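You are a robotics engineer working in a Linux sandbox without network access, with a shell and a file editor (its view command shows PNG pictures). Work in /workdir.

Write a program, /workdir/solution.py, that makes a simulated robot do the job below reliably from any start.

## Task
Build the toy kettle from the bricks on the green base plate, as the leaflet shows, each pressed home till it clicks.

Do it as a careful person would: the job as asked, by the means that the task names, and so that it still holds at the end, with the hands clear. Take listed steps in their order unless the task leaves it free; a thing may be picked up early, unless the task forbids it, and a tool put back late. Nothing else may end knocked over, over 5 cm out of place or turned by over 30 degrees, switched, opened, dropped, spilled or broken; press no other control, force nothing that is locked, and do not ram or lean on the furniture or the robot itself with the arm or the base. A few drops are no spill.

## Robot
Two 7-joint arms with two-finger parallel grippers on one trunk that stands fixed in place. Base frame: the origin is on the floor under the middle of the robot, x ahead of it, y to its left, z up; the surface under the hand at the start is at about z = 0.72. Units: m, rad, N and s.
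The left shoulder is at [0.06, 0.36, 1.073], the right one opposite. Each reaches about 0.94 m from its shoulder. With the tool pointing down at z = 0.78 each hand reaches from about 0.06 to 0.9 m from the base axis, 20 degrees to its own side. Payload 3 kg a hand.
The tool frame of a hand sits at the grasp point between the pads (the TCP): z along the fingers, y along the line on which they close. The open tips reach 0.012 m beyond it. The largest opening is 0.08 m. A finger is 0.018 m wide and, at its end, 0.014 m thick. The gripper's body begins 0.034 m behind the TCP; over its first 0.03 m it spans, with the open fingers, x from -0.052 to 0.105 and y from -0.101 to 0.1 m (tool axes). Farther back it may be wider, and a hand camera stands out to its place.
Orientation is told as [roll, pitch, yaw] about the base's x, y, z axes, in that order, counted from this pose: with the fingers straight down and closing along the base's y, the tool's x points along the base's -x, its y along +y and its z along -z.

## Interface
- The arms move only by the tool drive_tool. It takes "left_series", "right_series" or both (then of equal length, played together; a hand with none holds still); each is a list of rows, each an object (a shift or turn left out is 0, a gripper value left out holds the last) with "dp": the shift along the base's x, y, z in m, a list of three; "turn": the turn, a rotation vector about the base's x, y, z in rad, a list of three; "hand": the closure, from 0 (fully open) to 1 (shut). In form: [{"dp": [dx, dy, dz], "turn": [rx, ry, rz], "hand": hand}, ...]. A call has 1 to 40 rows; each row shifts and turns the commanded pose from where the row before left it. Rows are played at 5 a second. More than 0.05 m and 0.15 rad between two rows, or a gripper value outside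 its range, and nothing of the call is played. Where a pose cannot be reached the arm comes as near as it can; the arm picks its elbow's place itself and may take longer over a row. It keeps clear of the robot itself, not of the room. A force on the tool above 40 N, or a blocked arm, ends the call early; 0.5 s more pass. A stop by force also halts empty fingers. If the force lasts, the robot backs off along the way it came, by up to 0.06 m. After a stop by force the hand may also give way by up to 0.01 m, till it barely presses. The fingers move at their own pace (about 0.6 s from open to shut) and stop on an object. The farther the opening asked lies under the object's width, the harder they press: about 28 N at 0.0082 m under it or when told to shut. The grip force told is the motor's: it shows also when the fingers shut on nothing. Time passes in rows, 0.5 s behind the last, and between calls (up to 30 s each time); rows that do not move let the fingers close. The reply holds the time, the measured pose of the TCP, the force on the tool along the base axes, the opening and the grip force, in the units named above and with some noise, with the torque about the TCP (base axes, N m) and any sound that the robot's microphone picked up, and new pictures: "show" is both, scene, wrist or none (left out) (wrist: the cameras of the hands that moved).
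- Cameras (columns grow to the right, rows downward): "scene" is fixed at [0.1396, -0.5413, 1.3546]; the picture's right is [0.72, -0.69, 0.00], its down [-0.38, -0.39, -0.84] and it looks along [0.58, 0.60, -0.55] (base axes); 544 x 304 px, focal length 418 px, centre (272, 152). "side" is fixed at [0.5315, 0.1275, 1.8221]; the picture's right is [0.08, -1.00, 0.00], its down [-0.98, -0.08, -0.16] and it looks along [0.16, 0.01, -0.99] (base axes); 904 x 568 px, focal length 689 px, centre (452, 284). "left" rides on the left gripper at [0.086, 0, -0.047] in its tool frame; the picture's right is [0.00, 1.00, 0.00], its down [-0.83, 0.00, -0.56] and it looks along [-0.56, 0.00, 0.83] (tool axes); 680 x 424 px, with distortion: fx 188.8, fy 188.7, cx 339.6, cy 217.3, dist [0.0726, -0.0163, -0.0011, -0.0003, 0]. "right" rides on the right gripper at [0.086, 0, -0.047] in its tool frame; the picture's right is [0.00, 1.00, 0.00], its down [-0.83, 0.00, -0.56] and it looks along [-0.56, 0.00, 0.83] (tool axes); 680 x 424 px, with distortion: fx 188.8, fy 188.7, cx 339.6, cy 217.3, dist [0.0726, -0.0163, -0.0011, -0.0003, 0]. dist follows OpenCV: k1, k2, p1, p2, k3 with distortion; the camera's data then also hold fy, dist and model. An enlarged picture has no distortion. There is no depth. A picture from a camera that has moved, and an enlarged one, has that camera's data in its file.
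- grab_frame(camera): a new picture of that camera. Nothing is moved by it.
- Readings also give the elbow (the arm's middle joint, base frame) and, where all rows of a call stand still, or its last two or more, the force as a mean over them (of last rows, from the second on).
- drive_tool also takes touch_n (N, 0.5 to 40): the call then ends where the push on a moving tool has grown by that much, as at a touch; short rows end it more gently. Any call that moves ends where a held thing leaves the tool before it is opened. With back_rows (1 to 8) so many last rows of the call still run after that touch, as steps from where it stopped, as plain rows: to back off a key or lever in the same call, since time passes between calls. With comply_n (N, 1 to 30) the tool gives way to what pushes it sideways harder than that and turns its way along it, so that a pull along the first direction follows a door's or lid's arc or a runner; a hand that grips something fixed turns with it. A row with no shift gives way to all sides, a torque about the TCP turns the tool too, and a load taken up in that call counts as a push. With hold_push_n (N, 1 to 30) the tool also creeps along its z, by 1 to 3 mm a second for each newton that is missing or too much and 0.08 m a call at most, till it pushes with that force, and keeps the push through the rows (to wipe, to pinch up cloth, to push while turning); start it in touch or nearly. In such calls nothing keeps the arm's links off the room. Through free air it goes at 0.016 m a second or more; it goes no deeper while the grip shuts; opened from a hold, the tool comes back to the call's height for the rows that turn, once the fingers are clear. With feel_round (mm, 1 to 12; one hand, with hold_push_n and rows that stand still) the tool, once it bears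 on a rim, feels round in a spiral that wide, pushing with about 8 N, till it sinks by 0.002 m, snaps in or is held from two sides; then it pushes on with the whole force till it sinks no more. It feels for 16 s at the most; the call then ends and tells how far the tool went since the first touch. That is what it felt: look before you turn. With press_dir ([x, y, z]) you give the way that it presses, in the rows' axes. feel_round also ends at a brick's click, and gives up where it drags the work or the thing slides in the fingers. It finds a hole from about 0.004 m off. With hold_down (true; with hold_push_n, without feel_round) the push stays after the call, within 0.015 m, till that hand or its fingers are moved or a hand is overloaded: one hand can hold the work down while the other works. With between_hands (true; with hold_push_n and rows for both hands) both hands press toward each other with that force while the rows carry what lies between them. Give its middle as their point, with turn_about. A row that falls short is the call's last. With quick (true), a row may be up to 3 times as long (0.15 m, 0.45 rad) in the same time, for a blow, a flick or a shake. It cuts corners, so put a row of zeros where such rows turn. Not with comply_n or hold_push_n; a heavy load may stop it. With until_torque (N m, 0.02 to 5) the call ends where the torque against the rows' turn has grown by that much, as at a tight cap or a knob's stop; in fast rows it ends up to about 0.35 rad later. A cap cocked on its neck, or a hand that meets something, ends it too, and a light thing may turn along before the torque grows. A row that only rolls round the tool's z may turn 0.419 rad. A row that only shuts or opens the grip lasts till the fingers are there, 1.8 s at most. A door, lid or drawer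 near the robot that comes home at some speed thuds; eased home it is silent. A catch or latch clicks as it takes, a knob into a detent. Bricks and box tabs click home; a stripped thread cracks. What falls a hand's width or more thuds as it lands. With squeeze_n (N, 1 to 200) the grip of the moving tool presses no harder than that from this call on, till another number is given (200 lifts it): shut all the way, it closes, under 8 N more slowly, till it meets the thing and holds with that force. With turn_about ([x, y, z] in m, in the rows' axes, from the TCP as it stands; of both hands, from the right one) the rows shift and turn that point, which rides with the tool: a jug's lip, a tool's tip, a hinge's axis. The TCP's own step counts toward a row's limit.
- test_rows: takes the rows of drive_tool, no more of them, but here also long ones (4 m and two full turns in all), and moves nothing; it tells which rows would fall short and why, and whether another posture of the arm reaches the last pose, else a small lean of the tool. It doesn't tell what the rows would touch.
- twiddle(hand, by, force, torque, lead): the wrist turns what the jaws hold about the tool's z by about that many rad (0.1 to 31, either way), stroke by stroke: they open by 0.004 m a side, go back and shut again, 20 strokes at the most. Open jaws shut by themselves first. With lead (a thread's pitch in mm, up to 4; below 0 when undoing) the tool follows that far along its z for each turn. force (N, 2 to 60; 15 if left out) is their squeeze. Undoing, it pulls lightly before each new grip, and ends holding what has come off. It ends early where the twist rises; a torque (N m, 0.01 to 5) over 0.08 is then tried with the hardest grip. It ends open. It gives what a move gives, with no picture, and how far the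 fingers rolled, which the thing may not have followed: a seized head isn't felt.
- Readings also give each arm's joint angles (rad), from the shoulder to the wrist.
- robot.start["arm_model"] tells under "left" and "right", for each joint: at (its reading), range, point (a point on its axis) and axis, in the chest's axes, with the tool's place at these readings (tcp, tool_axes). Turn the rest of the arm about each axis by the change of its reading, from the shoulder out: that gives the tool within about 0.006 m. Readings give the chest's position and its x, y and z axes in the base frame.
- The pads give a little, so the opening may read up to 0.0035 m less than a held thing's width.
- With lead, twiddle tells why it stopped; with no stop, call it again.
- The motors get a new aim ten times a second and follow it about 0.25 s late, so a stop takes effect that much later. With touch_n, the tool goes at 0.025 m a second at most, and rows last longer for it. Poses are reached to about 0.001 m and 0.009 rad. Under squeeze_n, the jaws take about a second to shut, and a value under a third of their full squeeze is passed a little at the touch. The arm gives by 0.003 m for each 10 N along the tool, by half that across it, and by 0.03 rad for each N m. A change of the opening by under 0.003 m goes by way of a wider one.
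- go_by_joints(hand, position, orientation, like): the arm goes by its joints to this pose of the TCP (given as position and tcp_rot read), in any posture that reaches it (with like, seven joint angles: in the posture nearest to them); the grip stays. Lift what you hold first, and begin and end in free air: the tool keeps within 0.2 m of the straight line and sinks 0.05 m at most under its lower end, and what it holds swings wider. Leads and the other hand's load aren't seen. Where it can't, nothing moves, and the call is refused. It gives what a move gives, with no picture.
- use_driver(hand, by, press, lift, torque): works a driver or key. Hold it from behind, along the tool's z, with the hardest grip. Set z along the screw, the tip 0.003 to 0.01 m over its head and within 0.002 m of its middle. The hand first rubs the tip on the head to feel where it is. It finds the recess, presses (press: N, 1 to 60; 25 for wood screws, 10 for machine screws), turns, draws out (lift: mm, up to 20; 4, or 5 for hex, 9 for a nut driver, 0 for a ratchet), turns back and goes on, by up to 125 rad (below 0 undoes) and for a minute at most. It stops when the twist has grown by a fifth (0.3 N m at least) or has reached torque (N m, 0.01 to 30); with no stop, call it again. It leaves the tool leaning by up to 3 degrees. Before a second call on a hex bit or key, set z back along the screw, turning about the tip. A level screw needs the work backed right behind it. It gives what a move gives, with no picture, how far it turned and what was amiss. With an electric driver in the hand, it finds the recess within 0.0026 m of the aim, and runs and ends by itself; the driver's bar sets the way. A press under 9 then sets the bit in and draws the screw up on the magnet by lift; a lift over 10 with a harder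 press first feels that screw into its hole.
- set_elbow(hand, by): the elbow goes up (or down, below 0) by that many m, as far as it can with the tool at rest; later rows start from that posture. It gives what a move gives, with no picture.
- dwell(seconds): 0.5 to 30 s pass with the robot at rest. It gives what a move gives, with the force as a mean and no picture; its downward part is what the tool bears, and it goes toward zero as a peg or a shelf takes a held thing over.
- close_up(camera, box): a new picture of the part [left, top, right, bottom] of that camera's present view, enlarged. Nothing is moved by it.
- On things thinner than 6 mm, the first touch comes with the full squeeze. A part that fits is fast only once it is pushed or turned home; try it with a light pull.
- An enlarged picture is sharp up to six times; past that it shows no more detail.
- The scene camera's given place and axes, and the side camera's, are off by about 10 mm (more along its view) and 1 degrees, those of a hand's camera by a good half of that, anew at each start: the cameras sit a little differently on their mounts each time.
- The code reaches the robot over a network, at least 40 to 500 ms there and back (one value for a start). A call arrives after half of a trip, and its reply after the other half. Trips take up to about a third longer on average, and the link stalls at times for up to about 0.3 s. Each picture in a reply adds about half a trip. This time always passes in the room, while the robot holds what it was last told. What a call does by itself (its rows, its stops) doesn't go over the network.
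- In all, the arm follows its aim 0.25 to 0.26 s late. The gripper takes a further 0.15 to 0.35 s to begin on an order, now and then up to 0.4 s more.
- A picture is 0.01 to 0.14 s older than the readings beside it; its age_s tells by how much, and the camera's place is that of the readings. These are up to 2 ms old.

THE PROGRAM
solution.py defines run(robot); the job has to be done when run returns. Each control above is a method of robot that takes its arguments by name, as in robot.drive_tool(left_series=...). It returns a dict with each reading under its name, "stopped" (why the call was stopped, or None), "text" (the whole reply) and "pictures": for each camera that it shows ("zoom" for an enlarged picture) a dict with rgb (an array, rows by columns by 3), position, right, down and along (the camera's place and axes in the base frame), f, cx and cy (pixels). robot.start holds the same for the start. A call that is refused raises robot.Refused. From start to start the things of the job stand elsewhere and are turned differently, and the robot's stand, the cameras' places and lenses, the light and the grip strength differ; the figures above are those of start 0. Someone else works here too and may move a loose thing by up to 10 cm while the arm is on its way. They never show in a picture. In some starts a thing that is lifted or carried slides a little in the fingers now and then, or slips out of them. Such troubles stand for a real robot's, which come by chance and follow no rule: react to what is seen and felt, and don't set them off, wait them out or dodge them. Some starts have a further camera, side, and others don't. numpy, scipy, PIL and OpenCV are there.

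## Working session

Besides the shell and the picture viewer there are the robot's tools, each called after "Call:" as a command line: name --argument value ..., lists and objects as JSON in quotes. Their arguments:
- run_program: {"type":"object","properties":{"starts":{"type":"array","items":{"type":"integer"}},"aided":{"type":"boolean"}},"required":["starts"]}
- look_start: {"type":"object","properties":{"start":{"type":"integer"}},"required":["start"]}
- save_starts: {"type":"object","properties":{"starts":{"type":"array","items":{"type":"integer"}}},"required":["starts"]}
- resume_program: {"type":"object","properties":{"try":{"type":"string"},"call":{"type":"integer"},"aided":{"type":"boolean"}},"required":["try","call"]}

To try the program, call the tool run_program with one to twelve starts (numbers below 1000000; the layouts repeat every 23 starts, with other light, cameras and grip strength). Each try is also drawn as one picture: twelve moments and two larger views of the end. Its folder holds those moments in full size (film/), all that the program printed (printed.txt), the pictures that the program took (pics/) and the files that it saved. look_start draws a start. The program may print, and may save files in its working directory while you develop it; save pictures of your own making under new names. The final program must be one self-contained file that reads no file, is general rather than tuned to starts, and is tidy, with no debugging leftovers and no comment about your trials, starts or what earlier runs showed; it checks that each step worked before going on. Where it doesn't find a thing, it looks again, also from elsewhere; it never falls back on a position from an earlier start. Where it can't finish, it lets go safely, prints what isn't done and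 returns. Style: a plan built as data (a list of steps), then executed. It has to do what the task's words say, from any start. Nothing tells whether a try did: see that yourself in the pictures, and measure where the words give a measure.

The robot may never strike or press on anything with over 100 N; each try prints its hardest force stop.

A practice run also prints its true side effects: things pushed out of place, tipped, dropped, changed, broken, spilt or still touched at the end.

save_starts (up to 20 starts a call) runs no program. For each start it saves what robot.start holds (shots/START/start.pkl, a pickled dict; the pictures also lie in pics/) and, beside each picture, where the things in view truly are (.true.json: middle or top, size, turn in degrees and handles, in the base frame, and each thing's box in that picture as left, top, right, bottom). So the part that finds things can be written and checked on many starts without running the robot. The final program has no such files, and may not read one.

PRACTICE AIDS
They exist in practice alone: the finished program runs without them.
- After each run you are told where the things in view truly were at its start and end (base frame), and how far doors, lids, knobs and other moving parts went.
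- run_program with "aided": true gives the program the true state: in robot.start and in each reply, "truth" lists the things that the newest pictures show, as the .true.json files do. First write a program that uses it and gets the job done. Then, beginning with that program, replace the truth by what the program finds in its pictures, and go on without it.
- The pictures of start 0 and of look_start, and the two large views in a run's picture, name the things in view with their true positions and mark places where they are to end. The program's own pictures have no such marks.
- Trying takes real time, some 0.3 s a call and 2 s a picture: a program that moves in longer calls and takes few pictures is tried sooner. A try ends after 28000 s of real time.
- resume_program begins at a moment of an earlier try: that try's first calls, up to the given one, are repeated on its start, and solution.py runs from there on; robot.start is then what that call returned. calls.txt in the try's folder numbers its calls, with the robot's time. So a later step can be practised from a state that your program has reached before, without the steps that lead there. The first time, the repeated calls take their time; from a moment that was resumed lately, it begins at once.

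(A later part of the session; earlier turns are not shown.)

```bash
cd /workdir && ls && wc -l src/*.py dev_tail.py && cat build.sh && cat dev_tail.py && cat src/a_head.py src/b_shapes.py
```

```text
L
all.txt
build.sh
collect.py
dev.py
dev_tail.py
exp.py
last.sh
pics
runs
shots
solution.py
src
src_v1
start0
tmp
   16 src/a_head.py
  202 src/b_shapes.py
  209 src/c_vision.py
  212 src/d_finding.py
  341 src/e_planning.py
  176 src/f_hand.py
  378 src/g_job.py
  146 dev_tail.py
 1680 total
#!/bin/bash
# ./build.sh [final | RUN CALL]
cd /workdir; cat src/*.py > solution.py
[ "$1" = final ] || cat dev_tail.py >> solution.py
if [ -n "$2" ]; then python - "$1" "$2" <<'P'
import sys,glob,pickle,base64
d=glob.glob(f'runs/{sys.argv[1]}*')[0]; n=int(sys.argv[2]); st=pickle.load(open(d+'/states.pkl','rb'))[n]
s=open('solution.py').read().replace('#RESUME','_RESUME=%r'%base64.b64encode(pickle.dumps((n,st))).decode())
open('solution.py','w').write(s); print(d,n,'step',st['step'])
P
fi
python -c "import ast;ast.parse(open('/workdir/solution.py').read())"


# ======== development only
import pickle as _pickle, time as _time, builtins as _b, traceback as _tb, os as _os
_log=open('log.txt','w'); _depth=[0]; _link=[None]; _n=[0]
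np.set_printoptions(suppress=True,linewidth=200,precision=2)
def _L(*a):
    t=_link[0].reading['t'] if _link[0] else 0
    _log.write(f'{t:6.1f} #{_n[0]} '+' '*_depth[0]+' '.join(str(x) for x in a)+'\n'); _log.flush()
def print(*a):
    _L('PRINT',*a)
    if a[0][0].isupper(): _b.print(' '.join(map(str,a))[:150])
def _d(x):
    if isinstance(x,Part): return f'<{x.shape.name[:14]} {x.pose[:3,3]*1e3} {np.degrees(heading(x.pose)):.1f} q{x.quality:.2f}>'
    if isinstance(x,Brick): return f'<{x.shape.name[:14]} c{x.column}>'
    if isinstance(x,Hand): return x.side
    if isinstance(x,Grip): return f'<grip c{x.cost:.1f} {x.before[:3,3]*1e3} sw{np.degrees(swing_and_yaw(x.before)[0]).round()} y{np.degrees(swing_and_yaw(x.before)[1]):.0f} o{x.opening*1e3:.0f}>'
    if isinstance(x,np.ndarray) and x.shape==(4,4): return f'{x[:3,3]*1e3} {np.degrees(heading(x)):.1f}'
    if isinstance(x,np.ndarray) and x.size>6: return '..'
    if isinstance(x,(list,tuple)): return '['+' '.join(_d(y) for y in x)+']'
    if isinstance(x,(View,Job)): return ''
    if isinstance(x,float): return f'{x:.4f}'
    return str(x)
def _wrap(cls,name,after=None):
    f=getattr(cls,name)
    def g(self,*a,**k):
        _L(name,*[_d(x) for x in a]); _depth[0]+=1
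        try:
            r=f(self,*a,**k)
            if r is not None or after: _L('->',_d(r) if r is not None else '',after(self,*a) if after else '')
            return r
        finally: _depth[0]-=1
    setattr(cls,name,g)
    for i,p in enumerate(PLAN):
        if p[1] is f: PLAN[i]=(p[0],g,p[2])
def _rel(job,brick,*a):
    h=job.left
    if not h.held: return ''
    e=inverse(brick.on(job.table.plate).pose)@h.pose@h.held.pose
    return f'rel {e[:3,3]*1e3} rot {np.degrees(rotvec(e[:3,:3]))} held {h.held.pose[:3,3]*1e3} {np.degrees(rotvec(h.held.pose[:3,:3]@rot([0,np.pi,0]))) if abs(h.held.pose[0,0]+1)<.5 else ""}'
_job=[None]; _brick=[None]
for _m in 'calibrate_cameras locate_leaflet sight_plate refind_model lay slide_plate press_home recover inspect take build seat'.split():
    if hasattr(Job,_m): _wrap(Job,_m)
_wrap(Job,'measure_both',_rel); _wrap(Job,'measure_model',lambda s,*a:_d(s.table.plate))
_seat=Job.seat
def _seat2(self,brick,*a):
    _brick[0]=brick
    try: return _seat(self,brick,*a)
    finally: _brick[0]=None
Job.seat=_seat2
_init=Job.__init__
def _init2(self,robot): _init(self,robot); _job[0]=self; _link[0]=self.left.link
Job.__init__=_init2
_drive=Link.drive
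def _drive2(self,**k):
    r=_drive(self,**k)
    h=_job[0].left if 'left_series' in k else _job[0].right; rows=k[h.side+'_series']
    ex=[l.replace('the force on the tool changed by as much as was asked','TOUCH').replace('; the commanded pose is now the measured one','')[:150] for l in r['text'].split('\n') if not l.startswith(('t:','left_','right_','chest')) and 'joints allow' not in l and not (l.startswith('stops so far') and len(l)<18) and l.strip()]
    e=h.pose@inverse(h.aim)
    _L('.',h.side[0],len(rows),{a:b for a,b in k.items() if 'series' not in a} or '',h.pose[:3,3]*1e3,'err',(h.pose[:3,3]-h.aim[:3,3])*1e3,np.degrees(rotvec(e[:3,:3])),'F',r[h.side+'_force'],f'o{h.opening*1e3:.1f}',f"el{r[h.side+'_elbow'][1]:.2f}/{h.elbow_error:.2f}",
       _rel(_job[0],_brick[0]).split(' held')[0] if _brick[0] else '',*ex)
    return r
Link.drive=_drive2
_look=Hand.look; _views=[]
def _look2(self,*a,**k):
    v=_look(self,*a,**k); _L('look',self.side,f'v{len(_views)}',f'f{v.focal:.0f}')
    _views.append(dict(side=self.side,given=v.given,pose=v.pose,focal=v.focal,middle=v.middle,tool=v.tool,occ=v.occluders,opening=self.opening,
        jpg=cv2.imencode('.jpg',v.raw[:,:,::-1],[cv2.IMWRITE_JPEG_QUALITY,97,cv2.IMWRITE_JPEG_SAMPLING_FACTOR,cv2.IMWRITE_JPEG_SAMPLING_FACTOR_444])[1],plate=_job[0].table.plate,built=len(_job[0].table.built),level=_job[0].table.level,
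        held=None if not self.held else (LOOSE_SHAPES.index(self.held.shape),self.held.pose),loose=[(LOOSE_SHAPES.index(p.shape),p.pose) for p in _job[0].table.loose]))
    return v
Hand.look=_look2
_vinit=View.__init__
def _vinit2(self,p,*a,**k): _vinit(self,p,*a,**k); self.raw=p['rgb']
View.__init__=_vinit2
_fit=fit
def fit(view,parts,*a,**k):
    r=_fit(view,parts,*a,**k)
    if _brick[0] and r.quality>0.5: _L('fit',r.shape.name[:10],f'q{r.quality:.2f}',(r.pose[:3,3]-parts[0].pose[:3,3])*1e3)
    return r
_wrap(Hand,'tuck_elbow',lambda h:f'{h.elbow_error:.2f}')
class _Proxy:
    def __init__(s,r): s._r=r; s.start=r.start; s.Refused=r.Refused
    def __getattr__(s,name):
        def f(**k):
            r=getattr(s._r,name)(**k); _n[0]+=1; return r
        return f
def _enc(x):
    if isinstance(x,Part): return ('Part',_enc(x.shape),x.pose,x.quality)
    if isinstance(x,Shape): return ('Shape',((BASE,)+LOOSE_SHAPES).index(x))
    if isinstance(x,Brick): return ('Brick',KETTLE.index(x))
    if isinstance(x,list): return [_enc(y) for y in x]
    return x
def _dec(x):
    if isinstance(x,tuple) and x and isinstance(x[0],str):
        if x[0]=='Part': return Part(_dec(x[1]),x[2],x[3])
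        if x[0]=='Shape': return ((BASE,)+LOOSE_SHAPES)[x[1]]
        if x[0]=='Brick': return KETTLE[x[1]]
    if isinstance(x,list): return [_dec(y) for y in x]
    return x
_states={}; _step=[0]
def _snap(job):
    keep=lambda o:{k:_enc(v) for k,v in vars(o).items() if not isinstance(v,(Link,Arm,Hand,Table,tuple)) and k not in('lens','fixed')}
    _states[_n[0]]=dict(step=_step[0],job=keep(job),table=keep(job.table),left=keep(job.left),right=keep(job.right),
        lens={h.side:{**h.lens,'rgb':h.lens['rgb'].shape} for h in job.hands})
    _L('SNAP',_n[0],'step',_step[0])
_take=Job.take
def _take2(self,*a,**k):
    _snap(self); return _take(self,*a,**k)
Job.take=_take2
def _stepper(i,f):
    def g(job,*a):
        _step[0]=i; _snap(job); return f(job,*a)
    return g
for _i,_p in enumerate(PLAN): PLAN[_i]=(_p[0],_stepper(_i,_p[1]),_p[2])
_press=Hand.press
def _press2(self,force,gap,wiggle=0.0):
    if wiggle and _OFF and len(_job[0].table.built) not in _seen:
        _seen.append(len(_job[0].table.built))
        a=len(_job[0].table.built)*2.4; d=_OFF*np.array([np.cos(a),np.sin(a),0]); _L('OFFSET',d*1e3); self.follow([shifted(self.aim,d)])
    r=_press(self,force,gap,wiggle)
    if wiggle and _ENG:
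        load=Part(self.held.shape,self.pose@self.held.pose); self.look(load.hull,0.022); _L('ENGAGED VIEW',len(_views)-1)
    return r
Hand.press=_press2
_seen=[]; _OFF=0.0012; _ENG=True
_RESUME=None
#RESUME
_run=run
def run(robot):
    t0=_time.time(); robot=_Proxy(robot)
    if _RESUME:
        globals()['TRIES']=1
        import base64
        n,st=_pickle.loads(base64.b64decode(_RESUME)); _n[0]=n
        robot.start={**robot.start,'pictures':{k:{**v,'rgb':np.zeros(v['rgb'],np.uint8)} for k,v in st['lens'].items()}}
        del PLAN[:st['step']]
        def _init3(self,robot):
            _init2(self,robot)
            for o,k in ((self,'job'),(self.table,'table'),(self.left,'left'),(self.right,'right')):
                for a,b in st[k].items(): setattr(o,a,_dec(b))
            if self.table.leaflet is not None: self.table.fixed=leaflet_points(self.table.leaflet)
        Job.__init__=_init3
    try: _run(robot)
    except Exception: _L(_tb.format_exc()); _b.print(_tb.format_exc()[-900:])
    finally:
        _L('END real',round(_time.time()-t0),'cpu',round(_time.process_time())); _pickle.dump(_views,open('views.pkl','wb')); _pickle.dump(_states,open('states.pkl','wb'))
"""Build the toy kettle of the leaflet on the green base plate.

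The hand cameras find the parts by fitting their known shapes to the pictures. Parts
that the building hand cannot take as they lie are first laid within its reach. Each
part is then set on its studs, felt into them and pressed until it clicks.
"""
from dataclasses import dataclass, field, replace
from functools import cache
from itertools import islice, product

import cv2
import numpy as np
from scipy.optimize import least_squares
from scipy.spatial import cKDTree
from scipy.spatial.transform import Rotation

# ---------------------------------------------------------------------------- geometry

UP = np.array([0.0, 0.0, 1.0])


def rot(vector):
    return Rotation.from_rotvec(vector).as_matrix()


def rotvec(matrix):
    return Rotation.from_matrix(matrix).as_rotvec()


def rot_z(angle):
    c, s = np.cos(angle), np.sin(angle)
    return np.array([[c, -s, 0.0], [s, c, 0.0], [0.0, 0.0, 1.0]])


def frame(position=(0, 0, 0), axes=None):
    pose = np.eye(4)
    pose[:3, 3] = position
    if axes is not None:
        pose[:3, :3] = axes
    return pose


def inverse(pose):
    return frame(-pose[:3, :3].T @ pose[:3, 3], pose[:3, :3].T)


def apply(pose, points):
    return np.asarray(points) @ pose[:3, :3].T + pose[:3, 3]


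def shifted(pose, shift):
    return frame(pose[:3, 3] + shift, pose[:3, :3])


def difference(pose, other):
    """The shift and the turn that lead from the other pose to this one."""
    return np.r_[pose[:3, 3] - other[:3, 3], rotvec(pose[:3, :3] @ other[:3, :3].T)]


def heading(pose):
    return np.arctan2(pose[1, 0], pose[0, 0])


def wrap(angle):
    return (angle + np.pi) % (2 * np.pi) - np.pi


def unit(vector):
    return vector / np.maximum(np.linalg.norm(vector, axis=-1, keepdims=True), 1e-12)


def ramp(value, low, high):
    return np.clip((value - low) / (high - low), 0.0, 1.0)


# ---------------------------------------------------------------------------- the parts

PITCH = 0.016
BRICK_HEIGHT = 0.0192
PLATE_HEIGHT = 0.0064
STUD_HEIGHT = 0.0042
STUD_RADIUS = 0.00467
HOLE_RADIUS = 0.00293
SIDE_PLAY = 0.0002
TOE_HEIGHT = 0.0067
ARCH_HEIGHT = 0.013

BODY, RIM, HOLE = range(3)


class Shape:
    """A prism with studs. Its origin is the middle of its underside, x is its length."""

    def __init__(self, name, colour, length, width, height, sloped=False, arched=False):
        self.name, self.colour, self.height, self.sloped = name, colour, height, sloped
        self.half = a, b = length * PITCH / 2 - SIDE_PLAY, width * PITCH / 2 - SIDE_PLAY
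        self.symmetry = 1 if sloped else 4 if length == width else 2
        columns = (np.arange(length) - (length - 1) / 2) * PITCH
        rows = (np.arange(width) - (width - 1) / 2) * PITCH
        self.studs = np.array(list(product(columns[:1] if sloped else columns, rows)))
        top = [(a, TOE_HEIGHT), (0, height)] if sloped else [(a, height)]
        profile = np.array([(x, 0, z) for x, z in [(-a, 0), (a, 0), *top, (-a, height)]])
        following = np.roll(profile, -1, axis=0)
        across = np.array([0.0, 1.0, 0.0])
        outward = unit(np.cross(across, following - profile))
        self.normals = np.vstack([outward, across, -across])
        self.offsets = np.r_[np.sum(outward * profile, axis=1), b, b]
        self.corners = np.vstack([profile + b * across, profile - b * across])
        self.box = np.array([[-a, -b, 0], [a, b, height + STUD_HEIGHT]])

        samples = []
        for i, (start, end) in enumerate(zip(profile, following)):
            lines = [(start - b * across, start + b * across, outward[i - 1])]
            lines += [(start + s * b * across, end + s * b * across, s * across) for s in (1, -1)]
            for p, q, other in lines:
                count = max(2, round(np.linalg.norm(q - p) / 0.002))
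                for point in p + np.outer((np.arange(count) + 0.5) / count, q - p):
                    if not (arched and abs(point[0]) < PITCH and point[2] < ARCH_HEIGHT):
                        samples.append((point, unit(q - p), outward[i], other, BODY))
        angles = (np.arange(14) + 0.5) * 2 * np.pi / 14
        spokes = np.c_[np.cos(angles), np.sin(angles), 0 * angles]
        self.tops = np.c_[self.studs, np.full(len(self.studs), height + STUD_HEIGHT)]
        for top, spoke in product(self.tops, spokes):
            samples.append((top + STUD_RADIUS * spoke, np.cross(UP, spoke), UP, spoke, RIM))
            samples.append((top + HOLE_RADIUS * spoke, np.cross(UP, spoke), UP, spoke, HOLE))
        self.points, self.tangents, self.faces, self.flanks, self.types = map(np.array, zip(*samples))
        self.hull = np.vstack([self.corners, self.points[self.types == RIM]])
        self.skin = np.vstack([self.corners, self.points[self.types == BODY][::2], self.points[self.types == RIM][::3]])

    def hides(self, points, eye):
        """Which of the points (in this shape's frame) it hides from the eye."""
        rays = eye - points
        slack = self.offsets - 0.0003 - points @ self.normals.T
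        rate = rays @ self.normals.T
        cross = slack / np.where(np.abs(rate) < 1e-12, 1e-12, rate)
        enter = np.where(rate < -1e-12, cross, 0.0).max(axis=1)
        leave = np.where(rate >= -1e-12, cross, 1.0).min(axis=1)
        hidden = np.maximum(enter, 0.0) < leave
        top = self.height + STUD_HEIGHT - 0.0003
        low = np.flatnonzero(~hidden & (points[:, 2] < top) & (rays[:, 2] > 1e-6))
        start, ray = points[low], rays[low]
        first = np.maximum(0.0, (self.height - start[:, 2]) / ray[:, 2])[:, None]
        last = ((top - start[:, 2]) / ray[:, 2])[:, None]
        to_stud = self.studs[None] - start[:, None, :2]
        flat = ray[:, None, :2]
        along = np.clip(np.sum(to_stud * flat, axis=2) / (np.sum(flat ** 2, axis=2) + 1e-12), first, last)
        hidden[low] = (np.linalg.norm(to_stud - along[..., None] * flat, axis=2) < STUD_RADIUS).any(axis=1)
        return hidden


BASE = Shape("green base plate", "green", 10, 6, PLATE_HEIGHT)
RED_SIX = Shape("red two-by-six brick", "red", 6, 2, BRICK_HEIGHT)
RED_EIGHT = Shape("red two-by-eight brick", "red", 8, 2, BRICK_HEIGHT)
WHITE = Shape("white two-by-two brick", "white", 2, 2, BRICK_HEIGHT)
SLOPE = Shape("red sloped brick", "red", 2, 2, BRICK_HEIGHT, sloped=True)
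YELLOW = Shape("yellow two-by-two plate", "yellow", 2, 2, PLATE_HEIGHT)
POST = Shape("blue one-by-two brick", "blue", 1, 2, BRICK_HEIGHT)
ARCH = Shape("blue arch brick", "blue", 4, 2, BRICK_HEIGHT, arched=True)
LOOSE_SHAPES = (RED_SIX, RED_EIGHT, WHITE, SLOPE, YELLOW, POST, ARCH)


@dataclass(eq=False)
class Part:
    shape: Shape
    pose: np.ndarray
    quality: float = 0.0

    @property
    def centre(self):
        return apply(self.pose, self.shape.box.mean(axis=0))

    @property
    def hull(self):
        return apply(self.pose, self.shape.hull)

    @property
    def skin(self):
        return apply(self.pose, self.shape.skin)

    def overlaps(self, other):
        """Whether the middle of either lies within the other."""
        return any(np.all(np.abs(apply(inverse(a.pose), b.centre) - a.shape.box.mean(axis=0))
                          < np.ptp(a.shape.box, axis=0) / 2 + 0.004) for a, b in ((self, other), (other, self)))




@dataclass(frozen=True)
class Brick:
    """A part's place in the model. Columns count along the base plate towards the spout."""
    shape: Shape
    column: int
    layer: int
    turned: bool = False
    tips: float = 0.003     # how far the fingertips stay over its underside
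    grip: float = 0.0       # where along its length it is pressed

    def on(self, plate):
        x = self.column * PITCH + self.shape.half[0] - BASE.half[0]
        z = PLATE_HEIGHT + self.layer * BRICK_HEIGHT
        return Part(self.shape, plate @ frame([x, 0, z], rot_z(np.pi * self.turned)))


KETTLE = [
    Brick(RED_SIX, column=1, layer=0, tips=0.007),
    Brick(RED_EIGHT, column=1, layer=1, grip=-PITCH),
    Brick(WHITE, column=3, layer=2),
    Brick(SLOPE, column=1, layer=2, turned=True),
    Brick(SLOPE, column=5, layer=2),
    Brick(YELLOW, column=3, layer=3, tips=0.0013),
    Brick(SLOPE, column=7, layer=2, turned=True),
    Brick(POST, column=2, layer=3, tips=0.008),
    Brick(POST, column=5, layer=3, tips=0.008),
    Brick(YELLOW, column=8, layer=3, tips=0.0013, grip=-0.007),
    Brick(ARCH, column=2, layer=4),
]
```

```bash
cd /workdir && cat src/c_vision.py src/d_finding.py
```

```text
# ---------------------------------------------------------------------------- seeing

HUES = {"red": (0, 16), "yellow": (39, 17), "green": (135, 40), "blue": (225, 28)}


class View:
    """An undistorted picture with its camera and the maps that the fits read."""

    def __init__(self, picture, correction=np.eye(4), occluders=()):
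        axes = np.column_stack([picture[key] for key in ("right", "down", "along")])
        self.given = frame(picture["position"], Rotation.from_matrix(axes).as_matrix())
        self.pose = self.given @ correction
        self.focal, self.middle = picture["f"], np.array([picture["cx"], picture["cy"]]) - 0.5
        self.occluders = occluders
        rgb = cv2.GaussianBlur(picture["rgb"].astype(np.float32), (0, 0), 0.7)
        self.size = np.array(rgb.shape[1::-1])
        coarse = rgb[::4, ::4].reshape(-1, 3)
        pale = (coarse.min(axis=1) > 0.6 * coarse.max(axis=1)) & (coarse.max(axis=1) < 250)
        tint = np.median(coarse[pale] / (coarse[pale].mean(axis=1, keepdims=True) + 1), axis=0) \
            if pale.sum() > 200 else np.ones(3)
        self.rgb = rgb
        hue, saturation, value = cv2.split(cv2.cvtColor((rgb / tint).astype(np.float32), cv2.COLOR_RGB2HSV))
        saturation = saturation * value / (value + 6)
        self.colours = {}
        for colour, (middle, width) in HUES.items():
            off = np.abs((hue - middle + 180) % 360 - 180)
            least = 0.30 if colour == "yellow" else 0.18
            self.colours[colour] = ((1 - ramp(off, width, width + 6))
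                                    * ramp(saturation, least, least + 0.25)).astype(np.float32)
        self.colours["white"] = np.clip(1 - sum(self.colours.values()), 0, 1)

    @property
    def eye(self):
        return self.pose[:3, 3]

    def project(self, points):
        local = apply(inverse(self.pose), points)
        return self.focal * local[..., :2] / np.maximum(local[..., 2:], 1e-3) + self.middle

    def rays(self, pixels):
        flat = (np.asarray(pixels, float) - self.middle) / self.focal
        return np.concatenate([flat, np.ones_like(flat[..., :1])], axis=-1) @ self.pose[:3, :3].T

    def on_level(self, pixels, height):
        rays = self.rays(pixels)
        return self.eye + rays * ((height - self.eye[2]) / np.minimum(rays[..., 2:], -1e-3))

    def scale(self, point):
        """Pixels to the metre at a point."""
        return self.focal / max(apply(inverse(self.pose), point)[2], 1e-3)

    def contains(self, pixels, margin=2):
        return np.all((pixels >= margin) & (pixels < self.size - 1 - margin), axis=-1)

    def sample(self, image, pixels):
        pixels = np.ascontiguousarray(pixels, dtype=np.float32)
        return cv2.remap(image, pixels, None, cv2.INTER_LINEAR, borderMode=cv2.BORDER_REPLICATE)

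    def silhouette(self, points, grow=0):
        mask = np.zeros(self.size[::-1], np.uint8)
        points = points[apply(inverse(self.pose), points)[:, 2] > 0.015]
        if len(points) < 3:
            return mask.astype(bool)
        hull = cv2.convexHull((self.project(points) * 8).round().astype(np.int32))
        cv2.fillConvexPoly(mask, hull, 1, shift=3)
        if grow:
            cv2.polylines(mask, [hull], True, 1, 2 * grow + 1, shift=3)
        return mask.astype(bool)

    def share(self, part):
        """How much of a part's outline is filled with its colour."""
        mask = self.silhouette(part.hull)
        return self.colours[part.shape.colour][mask].sum() / max(mask.sum(), 1)

    def shows(self, part, share=1.0):
        points = apply(part.pose, part.shape.points[::3])
        return np.mean(self.contains(self.project(points)) & ~self.behind_gripper(points)) >= share

    def behind_gripper(self, points):
        hidden = np.zeros(len(points), bool)
        for pose, half in self.occluders:
            start = apply(inverse(pose), points)
            ray = apply(inverse(pose), self.eye) - start
            ray = np.where(np.abs(ray) < 1e-9, 1e-9, ray)
            near, far = (-half - start) / ray, (half - start) / ray
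            enter, leave = np.minimum(near, far).max(axis=1), np.maximum(near, far).min(axis=1)
            hidden |= (enter < leave) & (leave > 0) & (enter < 1)
        return hidden


@dataclass
class Edges:
    """Visible edge samples of some parts, in the frame of the first of them."""
    points: np.ndarray
    tangents: np.ndarray
    outward: np.ndarray
    types: np.ndarray
    outline: np.ndarray
    colours: np.ndarray

    def __getitem__(self, chosen):
        return Edges(*(values[chosen] for values in vars(self).values()))

    def project(self, view, pose):
        """Their pixels, and unit normals that point away from the part or the hole."""
        points = apply(pose, self.points)
        pixels = view.project(points)
        along = unit(view.project(points + 1e-4 * self.tangents @ pose[:3, :3].T) - pixels)
        away = view.project(points + 1e-4 * self.outward @ pose[:3, :3].T) - pixels
        normals = np.c_[-along[:, 1], along[:, 0]]
        return pixels, normals * np.where(np.sum(normals * away, axis=1) < 0, -1, 1)[:, None]


def visible_edges(view, parts, others=()):
    found = []
    for part in parts:
        shape = part.shape
        sight = unit(apply(inverse(part.pose), view.eye) - shape.points)
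        face, flank = np.sum(sight * shape.faces, axis=1), np.sum(sight * shape.flanks, axis=1)
        body = shape.types == BODY
        points = apply(part.pose, shape.points)
        seen = np.where(body, np.maximum(face, flank), face) > 0.1
        seen &= view.contains(view.project(points), 4) & ~view.behind_gripper(points)
        for other in (*parts, *others):
            to_other = inverse(other.pose)
            seen[seen] = ~other.shape.hides(apply(to_other, points[seen]), apply(to_other, view.eye))
        outward = np.where(body[:, None], shape.faces + shape.flanks, shape.flanks)
        local = inverse(parts[0].pose) @ part.pose
        found.append((apply(local, shape.points[seen]), shape.tangents[seen] @ local[:3, :3].T,
                      outward[seen] @ local[:3, :3].T, shape.types[seen],
                      (body & (np.minimum(face, flank) < 0))[seen], np.full(seen.sum(), shape.colour)))
    return Edges(*(np.concatenate(column) for column in zip(*found)))


def edge_strengths(view, edges, pixels, normals, steps):
    """How much the picture looks like each sample's kind of edge, at steps along its normal."""
    places = pixels[:, None] + normals[:, None] * steps[None, :, None]
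    half = normals[:, None] * 0.8
    inner, outer = view.sample(view.rgb, places - half), view.sample(view.rgb, places + half)
    level = (inner + outer).max(axis=2).mean(axis=1, keepdims=True) / 2 + 25
    strength = np.linalg.norm(outer - inner, axis=2) / level
    holes = edges.types == HOLE
    strength[holes] *= ((outer - inner)[holes].sum(axis=2) > 0)
    for colour in set(edges.colours[edges.outline]) - {"white"}:
        own = edges.outline & (edges.colours == colour)
        inside = view.sample(view.colours[colour], places[own] - 2.5 * half[own])
        outside = view.sample(view.colours[colour], places[own] + 2.5 * half[own])
        strength[own] *= 0.15 + 1.85 * np.clip(inside - outside, 0, 1)
    return strength


def match_edges(view, edges, pose, reach):
    """For each sample: its pixel, its normal, the offset of the edge found and a weight."""
    pixels, normals = edges.project(view, pose)
    steps = np.linspace(-reach - 1, reach + 1, 2 * int(np.ceil((reach + 1) * 1.5)) + 1)
    strength = edge_strengths(view, edges, pixels, normals, steps)
    inner = strength[:, 1:-1]
    peaks = (inner >= strength[:, :-2]) & (inner > strength[:, 2:])
    merit = np.where(peaks, inner * np.exp(-0.5 * (steps[1:-1] / (0.7 * reach)) ** 2), 0)
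    best, row = merit.argmax(axis=1) + 1, np.arange(len(pixels))
    before, peak, after = (strength[row, best + i] for i in (-1, 0, 1))
    between = np.clip(0.5 * (before - after) / np.minimum(before - 2 * peak + after, -1e-6), -0.5, 0.5)
    offsets = steps[best] + between * (steps[1] - steps[0])
    weights = ramp(peak, 0.03, 0.2) * (merit.max(axis=1) > 0) * view.contains(pixels, 3)
    return pixels, normals, offsets, weights


ON_TABLE = np.array([0.02, 0.02, 0.0002, 0.001, 0.001, 0.5])
ANY_WAY = np.array([0.02, 0.02, 0.02, 0.1, 0.1, 0.5])


def fit(view, parts, others=(), freedom=ON_TABLE, axes=np.eye(3), reach=0.003):
    """Move a rigid group of parts until its edges lie on the picture's.

    freedom holds the expected shifts and turns along and about the given axes. Returns
    the first part in its new pose; its quality is the share of edges that were found.
    """
    first = parts[0]
    pose, total = first.pose, np.zeros(6)
    scale = view.scale(first.centre)
    basis = np.kron(np.eye(2), axes) * freedom
    edges, weights = None, np.zeros(1)
    for turn, share in enumerate((1, 1, 0.7, 0.7, 0.5, 0.35, 0.25, 0.25)):
        if turn % 3 == 0:
            carried = pose @ inverse(first.pose)
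            edges = visible_edges(view, [replace(p, pose=carried @ p.pose) for p in parts], others)
            if len(edges.points) < 20:
                return replace(first, quality=0.0)
        span = max(reach * scale * share, 2.0)
        _, normals, offsets, weights = match_edges(view, edges, pose, span)
        points = apply(pose, edges.points)
        local = apply(inverse(view.pose), points)
        pull = np.c_[normals, -np.sum(normals * local[:, :2], axis=1) / local[:, 2]]
        pull = (pull * view.focal / local[:, 2:]) @ view.pose[:3, :3].T
        pivot = apply(pose, first.shape.box.mean(axis=0))
        jacobian = np.c_[pull, np.cross(points - pivot, pull)] @ basis
        step = np.zeros(6)
        for _ in range(3):
            trust = weights / (1 + ((offsets - jacobian @ step) / max(0.3 * span, 0.6)) ** 2) / 10
            step = np.linalg.solve(jacobian.T @ (trust[:, None] * jacobian) + np.eye(6),
                                   jacobian.T @ (trust * offsets) - total)
        total += step
        twist = basis @ step
        pose = frame(pivot + twist[:3], rot(twist[3:])) @ frame(-pivot) @ pose
    tolerance = max(0.0004 * scale, 0.9)
    _, _, offsets, weights = match_edges(view, edges, pose, 2.5 * tolerance)
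    return replace(first, pose=pose, quality=float(np.mean(weights * (np.abs(offsets) < tolerance))))


# ---------------------------------------------------------------------------- finding

LIKELY, SURE = 0.35, 0.55


def patches(view, colour, allowed):
    """The connected patches of a colour that lie mostly within the picture."""
    mask = ((view.colours[colour] > 0.5) & allowed).astype(np.uint8)
    mask = cv2.morphologyEx(mask, cv2.MORPH_CLOSE, np.ones((int(view.focal / 200) * 2 + 1,) * 2, np.uint8))
    for contour in cv2.findContours(mask, cv2.RETR_EXTERNAL, cv2.CHAIN_APPROX_NONE)[0]:
        if len(contour) > 30 and view.contains(contour[:, 0]).mean() > 0.8:
            yield cv2.drawContours(np.zeros_like(mask), [contour], -1, 1, -1).astype(bool)


def outline_guesses(view, shape, mask, level):
    """The poses on the table in which the shape covers most of a patch, with that share."""
    height = level + shape.height / 2
    border = cv2.convexHull(cv2.findNonZero(mask.astype(np.uint8)))
    gain = np.where(cv2.fillConvexPoly(np.zeros(mask.shape, np.uint8), border, 1), mask, -1.0).astype(np.float32)
    ground = view.on_level(border[:, 0], height)
    centre = (ground.min(axis=0) + ground.max(axis=0)) / 2
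    half = np.ptp(ground, axis=0).max() / 2 + np.hypot(*shape.half) + 0.01
    if half > 0.3:
        return []
    cell = max(0.001, half / 90)
    steps = np.arange(-half, half, cell)
    grid = centre + np.stack([*np.meshgrid(steps, steps), np.zeros((len(steps),) * 2)], axis=2)
    pixels = view.project(grid)
    plan = view.sample(gain, pixels) * view.contains(pixels, 0)
    guesses = []
    for yaw in np.arange(0, 2 * np.pi / shape.symmetry - 1e-6, np.radians(4)):
        pose = frame([*centre[:2], level], rot_z(yaw))
        hull = (view.on_level(view.project(apply(pose, shape.hull)), height) - grid[0, 0])[:, :2] / cell
        start = np.floor(hull.min(axis=0))
        size = np.minimum(np.ceil(hull.max(axis=0) - start + 1).astype(int), len(steps))
        template = cv2.fillConvexPoly(np.zeros(size[::-1], np.float32),
                                      cv2.convexHull(((hull - start) * 8).astype(np.int32)), 1.0, shift=3)
        cover = cv2.GaussianBlur(cv2.matchTemplate(plan, template, cv2.TM_CCORR), (0, 0), 1.5)
        _, best, _, place = cv2.minMaxLoc(cover)
        guesses.append((best / max(np.sum(plan > 0.5), 1), Part(shape, shifted(pose, [*(place - start) * cell, 0]))))
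    return distinct(guesses, 6 if shape.sloped else 2)


def distinct(guesses, count):
    """The best of some (merit, part) pairs, no two of them turned nearly alike."""
    kept = []
    for merit, part in sorted(guesses, key=lambda guess: -guess[0]):
        n = part.shape.symmetry
        if all(abs(wrap(n * (heading(part.pose) - heading(other.pose)))) > 0.3 * n for _, other in kept):
            kept.append((merit, part))
    return kept[:count]


def fit_nearby(view, part, others):
    """Fit a part; where that fits poorly, try it half a stud to either side as well."""
    first = fit(view, [part], others)
    if first.quality > 0.65 or part.shape.half[0] < 2 * PITCH:
        return first
    fits = [fit(view, [replace(part, pose=part.pose @ frame([x, 0, 0]))], others) for x in (-0.007, 0.007)]
    return max([first, *fits], key=lambda part: part.quality)


def find_coloured(view, shapes, level, allowed, others):
    for mask in patches(view, shapes[0].colour, allowed):
        whole = mask.sum()
        while mask.sum() > max(0.08 * whole, 60):
            guesses = [guess for shape in shapes for guess in outline_guesses(view, shape, mask, level)]
            best = max((cover for cover, _ in guesses), default=0.0)
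            fits = [(cover, fit_nearby(view, part, others)) for cover, part in guesses if cover > max(0.7 * best, 0.1)]
            _, part = max(fits, key=lambda pair: pair[0] * pair[1].quality ** 2, default=(0, None))
            if part is None or part.quality < LIKELY:
                break
            yield part
            mask = mask & ~view.silhouette(part.hull, 2)


def find_white(view, shapes, level, allowed, others):
    """White hardly differs from the table, so it is sought by its edges around small dark spots."""
    shape, = shapes
    height = level + shape.height
    grey = np.log(view.rgb.mean(axis=2) + 10)
    scale = view.scale(view.on_level(view.size / 2, height))
    plain = cv2.erode(((view.colours["white"] > 0.6) & allowed).astype(np.uint8), np.ones((7, 7), np.uint8))
    spot = np.ones((int(0.004 * scale) * 2 + 1,) * 2, np.uint8)
    dark = np.minimum(cv2.morphologyEx(grey, cv2.MORPH_BLACKHAT, spot), 0.6)
    dark = cv2.morphologyEx(dark, cv2.MORPH_OPEN, np.ones((int(0.0007 * scale) * 2 + 1,) * 2, np.uint8))
    detail = cv2.GaussianBlur(dark * plain, (0, 0), 0.009 * scale)
    slopes = cv2.merge([cv2.Sobel(grey, cv2.CV_32F, *order) * plain / 8 for order in ((1, 0), (0, 1))])
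    shifts = np.array(list(product(np.arange(-14, 15) * 0.001, repeat=2)))
    for _ in range(5):
        pixel = np.array(cv2.minMaxLoc(detail)[3])
        centre = view.on_level(pixel, height)
        cv2.circle(detail, pixel.tolist(), int(0.03 * view.scale(centre)), 0.0, -1)
        moves = shifts * view.scale(centre)
        guesses = []
        for yaw in np.radians(np.arange(0, 90, 7.5)):
            part = Part(shape, frame([*centre[:2], level], rot_z(yaw)))
            edges = visible_edges(view, [part], others)
            if len(edges.points) > 100:
                pixels, normals = edges.project(view, part.pose)
                rise = np.sum(view.sample(slopes, pixels[None] + moves[:, None]) * normals, axis=2)
                merit = np.clip(np.where(edges.types == HOLE, 2 * rise, np.abs(rise)), -0.04, 0.04).mean(axis=1)
                moved = view.on_level(pixel + moves[merit.argmax()], height)
                guesses.append((merit.max(), replace(part, pose=shifted(part.pose, moved - centre))))
        for _, part in distinct(guesses, 2):
            part = fit(view, [part], others, reach=0.002)
            holes = view.project(apply(part.pose, shape.tops))[None]
            if np.sort(view.sample(dark, holes)[0])[1] > 0.05 and view.share(part) > 0.6:
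                yield part


def find_parts(view, level, others=(), screens=(), expected=(), least=SURE):
    """The loose parts that stand on the table in full view. Others and screens are known things."""
    allowed = np.ones(view.size[::-1], bool)
    for points in (*screens, *(other.hull for other in others if other.shape is not BASE)):
        allowed &= ~view.silhouette(points)
    candidates = [fit(view, [part], others) for part in expected if view.shows(part, 0.8)]
    for colour in sorted({shape.colour for shape in LOOSE_SHAPES}):
        finder = find_white if colour == "white" else find_coloured
        candidates += finder(view, [shape for shape in LOOSE_SHAPES if shape.colour == colour], level, allowed, others)
    found = []
    for part in sorted(candidates, key=lambda part: (LIKELY - part.quality) * len(part.shape.points)):
        if part.quality >= least and view.shows(part, 0.9) and view.share(part) > 0.35 \
                and not any(part.overlaps(other) for other in found):
            found.append(part)
    return found


def find_plate(view, level, least=SURE):
    """The base plate as a camera of uncertain seat sees it, or None."""
    fits = []
    for mask in sorted(patches(view, "green", True), key=np.count_nonzero)[-3:]:
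        guesses = [guess for lift in (-0.012, 0.0, 0.012) for guess in outline_guesses(view, BASE, mask, level + lift)]
        for cover, part in sorted(guesses, key=lambda guess: -guess[0])[:3]:
            if cover > 0.6:
                fits.append(fit(view, [fit(view, [part], freedom=ANY_WAY, reach=0.005)], freedom=ANY_WAY))
    return max((part for part in fits if part.quality >= least), key=lambda part: part.quality, default=None)


def turned_like(part, yaw):
    """The same part, described by that of its symmetric poses that heads nearest to a yaw."""
    step = 2 * np.pi / part.shape.symmetry
    turn = step * round(wrap(yaw - heading(part.pose)) / step)
    return replace(part, pose=part.pose @ frame(axes=rot_z(turn)))


def calibrate(sightings):
    """From (camera name, view, plate) triples: each camera's true seat, the plate's pose, the misfit."""
    names = sorted({name for name, _, _ in sightings})
    guess = sightings[0][2].pose
    matches = []
    for name, view, plate in sightings:
        plate = turned_like(plate, heading(guess))
        edges = visible_edges(view, [plate])
        pixels, normals, offsets, weights = match_edges(view, edges, plate.pose, 2.0)
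        matches.append((name, view, edges.points, pixels + normals * offsets[:, None], normals, weights))

    def unpack(x):
        seats = {name: frame(seat[:3], rot(seat[3:])) for name, seat in zip(names, x[4:].reshape(-1, 6))}
        return seats, frame(guess[:3, 3] + x[:3], rot_z(heading(guess) + x[3]))

    def misfits(x):
        seats, pose = unpack(x)
        for name, view, points, pixels, normals, weights in matches:
            local = apply(inverse(view.given @ seats[name]) @ pose, points)
            seen = view.focal * local[:, :2] / local[:, 2:] + view.middle
            yield weights * np.sum((seen - pixels) * normals, axis=1)

    solved = least_squares(lambda x: np.concatenate([*misfits(x), 30 * x[4:]]), np.zeros(4 + 6 * len(names)),
                           loss="soft_l1", f_scale=0.7, x_scale=0.01)
    return *unpack(solved.x), max(np.mean(np.abs(misfit)) for misfit in misfits(solved.x))


LEAFLET_WIDTH, LEAFLET_LENGTH, LEAFLET_DEPTH = 0.42, 0.305, 0.195
LEAFLET_RISE = np.array([0.0, np.sin(np.radians(30)), np.cos(np.radians(30))])
PRINT_MIDDLE, PRINT_WIDTH = 0.011, 0.282


def find_leaflet(views, level, plate):
    """The pose of the leaflet's lower edge: the plane on which two views of its prints agree."""
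    inks = [cv2.merge([view.colours[ink] * ~view.silhouette(plate.hull, 3) for ink in ("green", "red", "blue")])
            for view in views]

    def agreement(place, cell):
        pose = frame([place[0], plate.pose[1, 3], level], rot_z(3 * place[1] - np.pi / 2))
        across, up = np.meshgrid(np.arange(-0.34, 0.34, cell), np.arange(0.015, 0.2, cell))
        points = apply(pose, across[..., None] * [1, 0, 0] + up[..., None] * LEAFLET_RISE)
        first, second = (view.sample(ink, view.project(points)) for view, ink in zip(views, inks))
        return first * second, across, up, pose

    best = plate.pose[0, 3] + 0.25, 0.0
    for stride, count, cell, used in ((0.014, 14, 0.008, 1), (0.004, 6, 0.003, 3), (0.001, 3, 0.002, 3)):
        steps = np.arange(-count, count + 1) * stride
        best = max(product(best[0] + steps, best[1] + steps),
                   key=lambda place: agreement(place, cell)[0][..., :used].sum())
    both, across, up, pose = agreement(best, 0.002)
    lowest = across[(both[..., 0] > 0.3) & (up < 0.1)]
    if len(lowest) < 100:
        return None
    left, right = np.percentile(lowest, [2, 98])
    return pose @ frame([(left + right) / 2 - PRINT_MIDDLE, 0, 0]) if abs(right - left - PRINT_WIDTH) < 0.03 else None


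def find_table_edge(view, level):
    """How far ahead the table begins: the sharpest line that runs right across the picture."""
    ahead, across = np.arange(0.45, 0.65, 0.001), view.eye[1] + np.arange(-0.2, 0.2, 0.002)
    grid = np.stack([*np.meshgrid(ahead, across), np.full((len(across), len(ahead)), level)], axis=2)
    change = np.linalg.norm(np.diff(view.sample(view.rgb, view.project(grid)), axis=1), axis=2)
    sharpness = np.percentile(change, 30, axis=0)
    return ahead[np.flatnonzero(sharpness > 0.6 * sharpness.max())[-1]]
```

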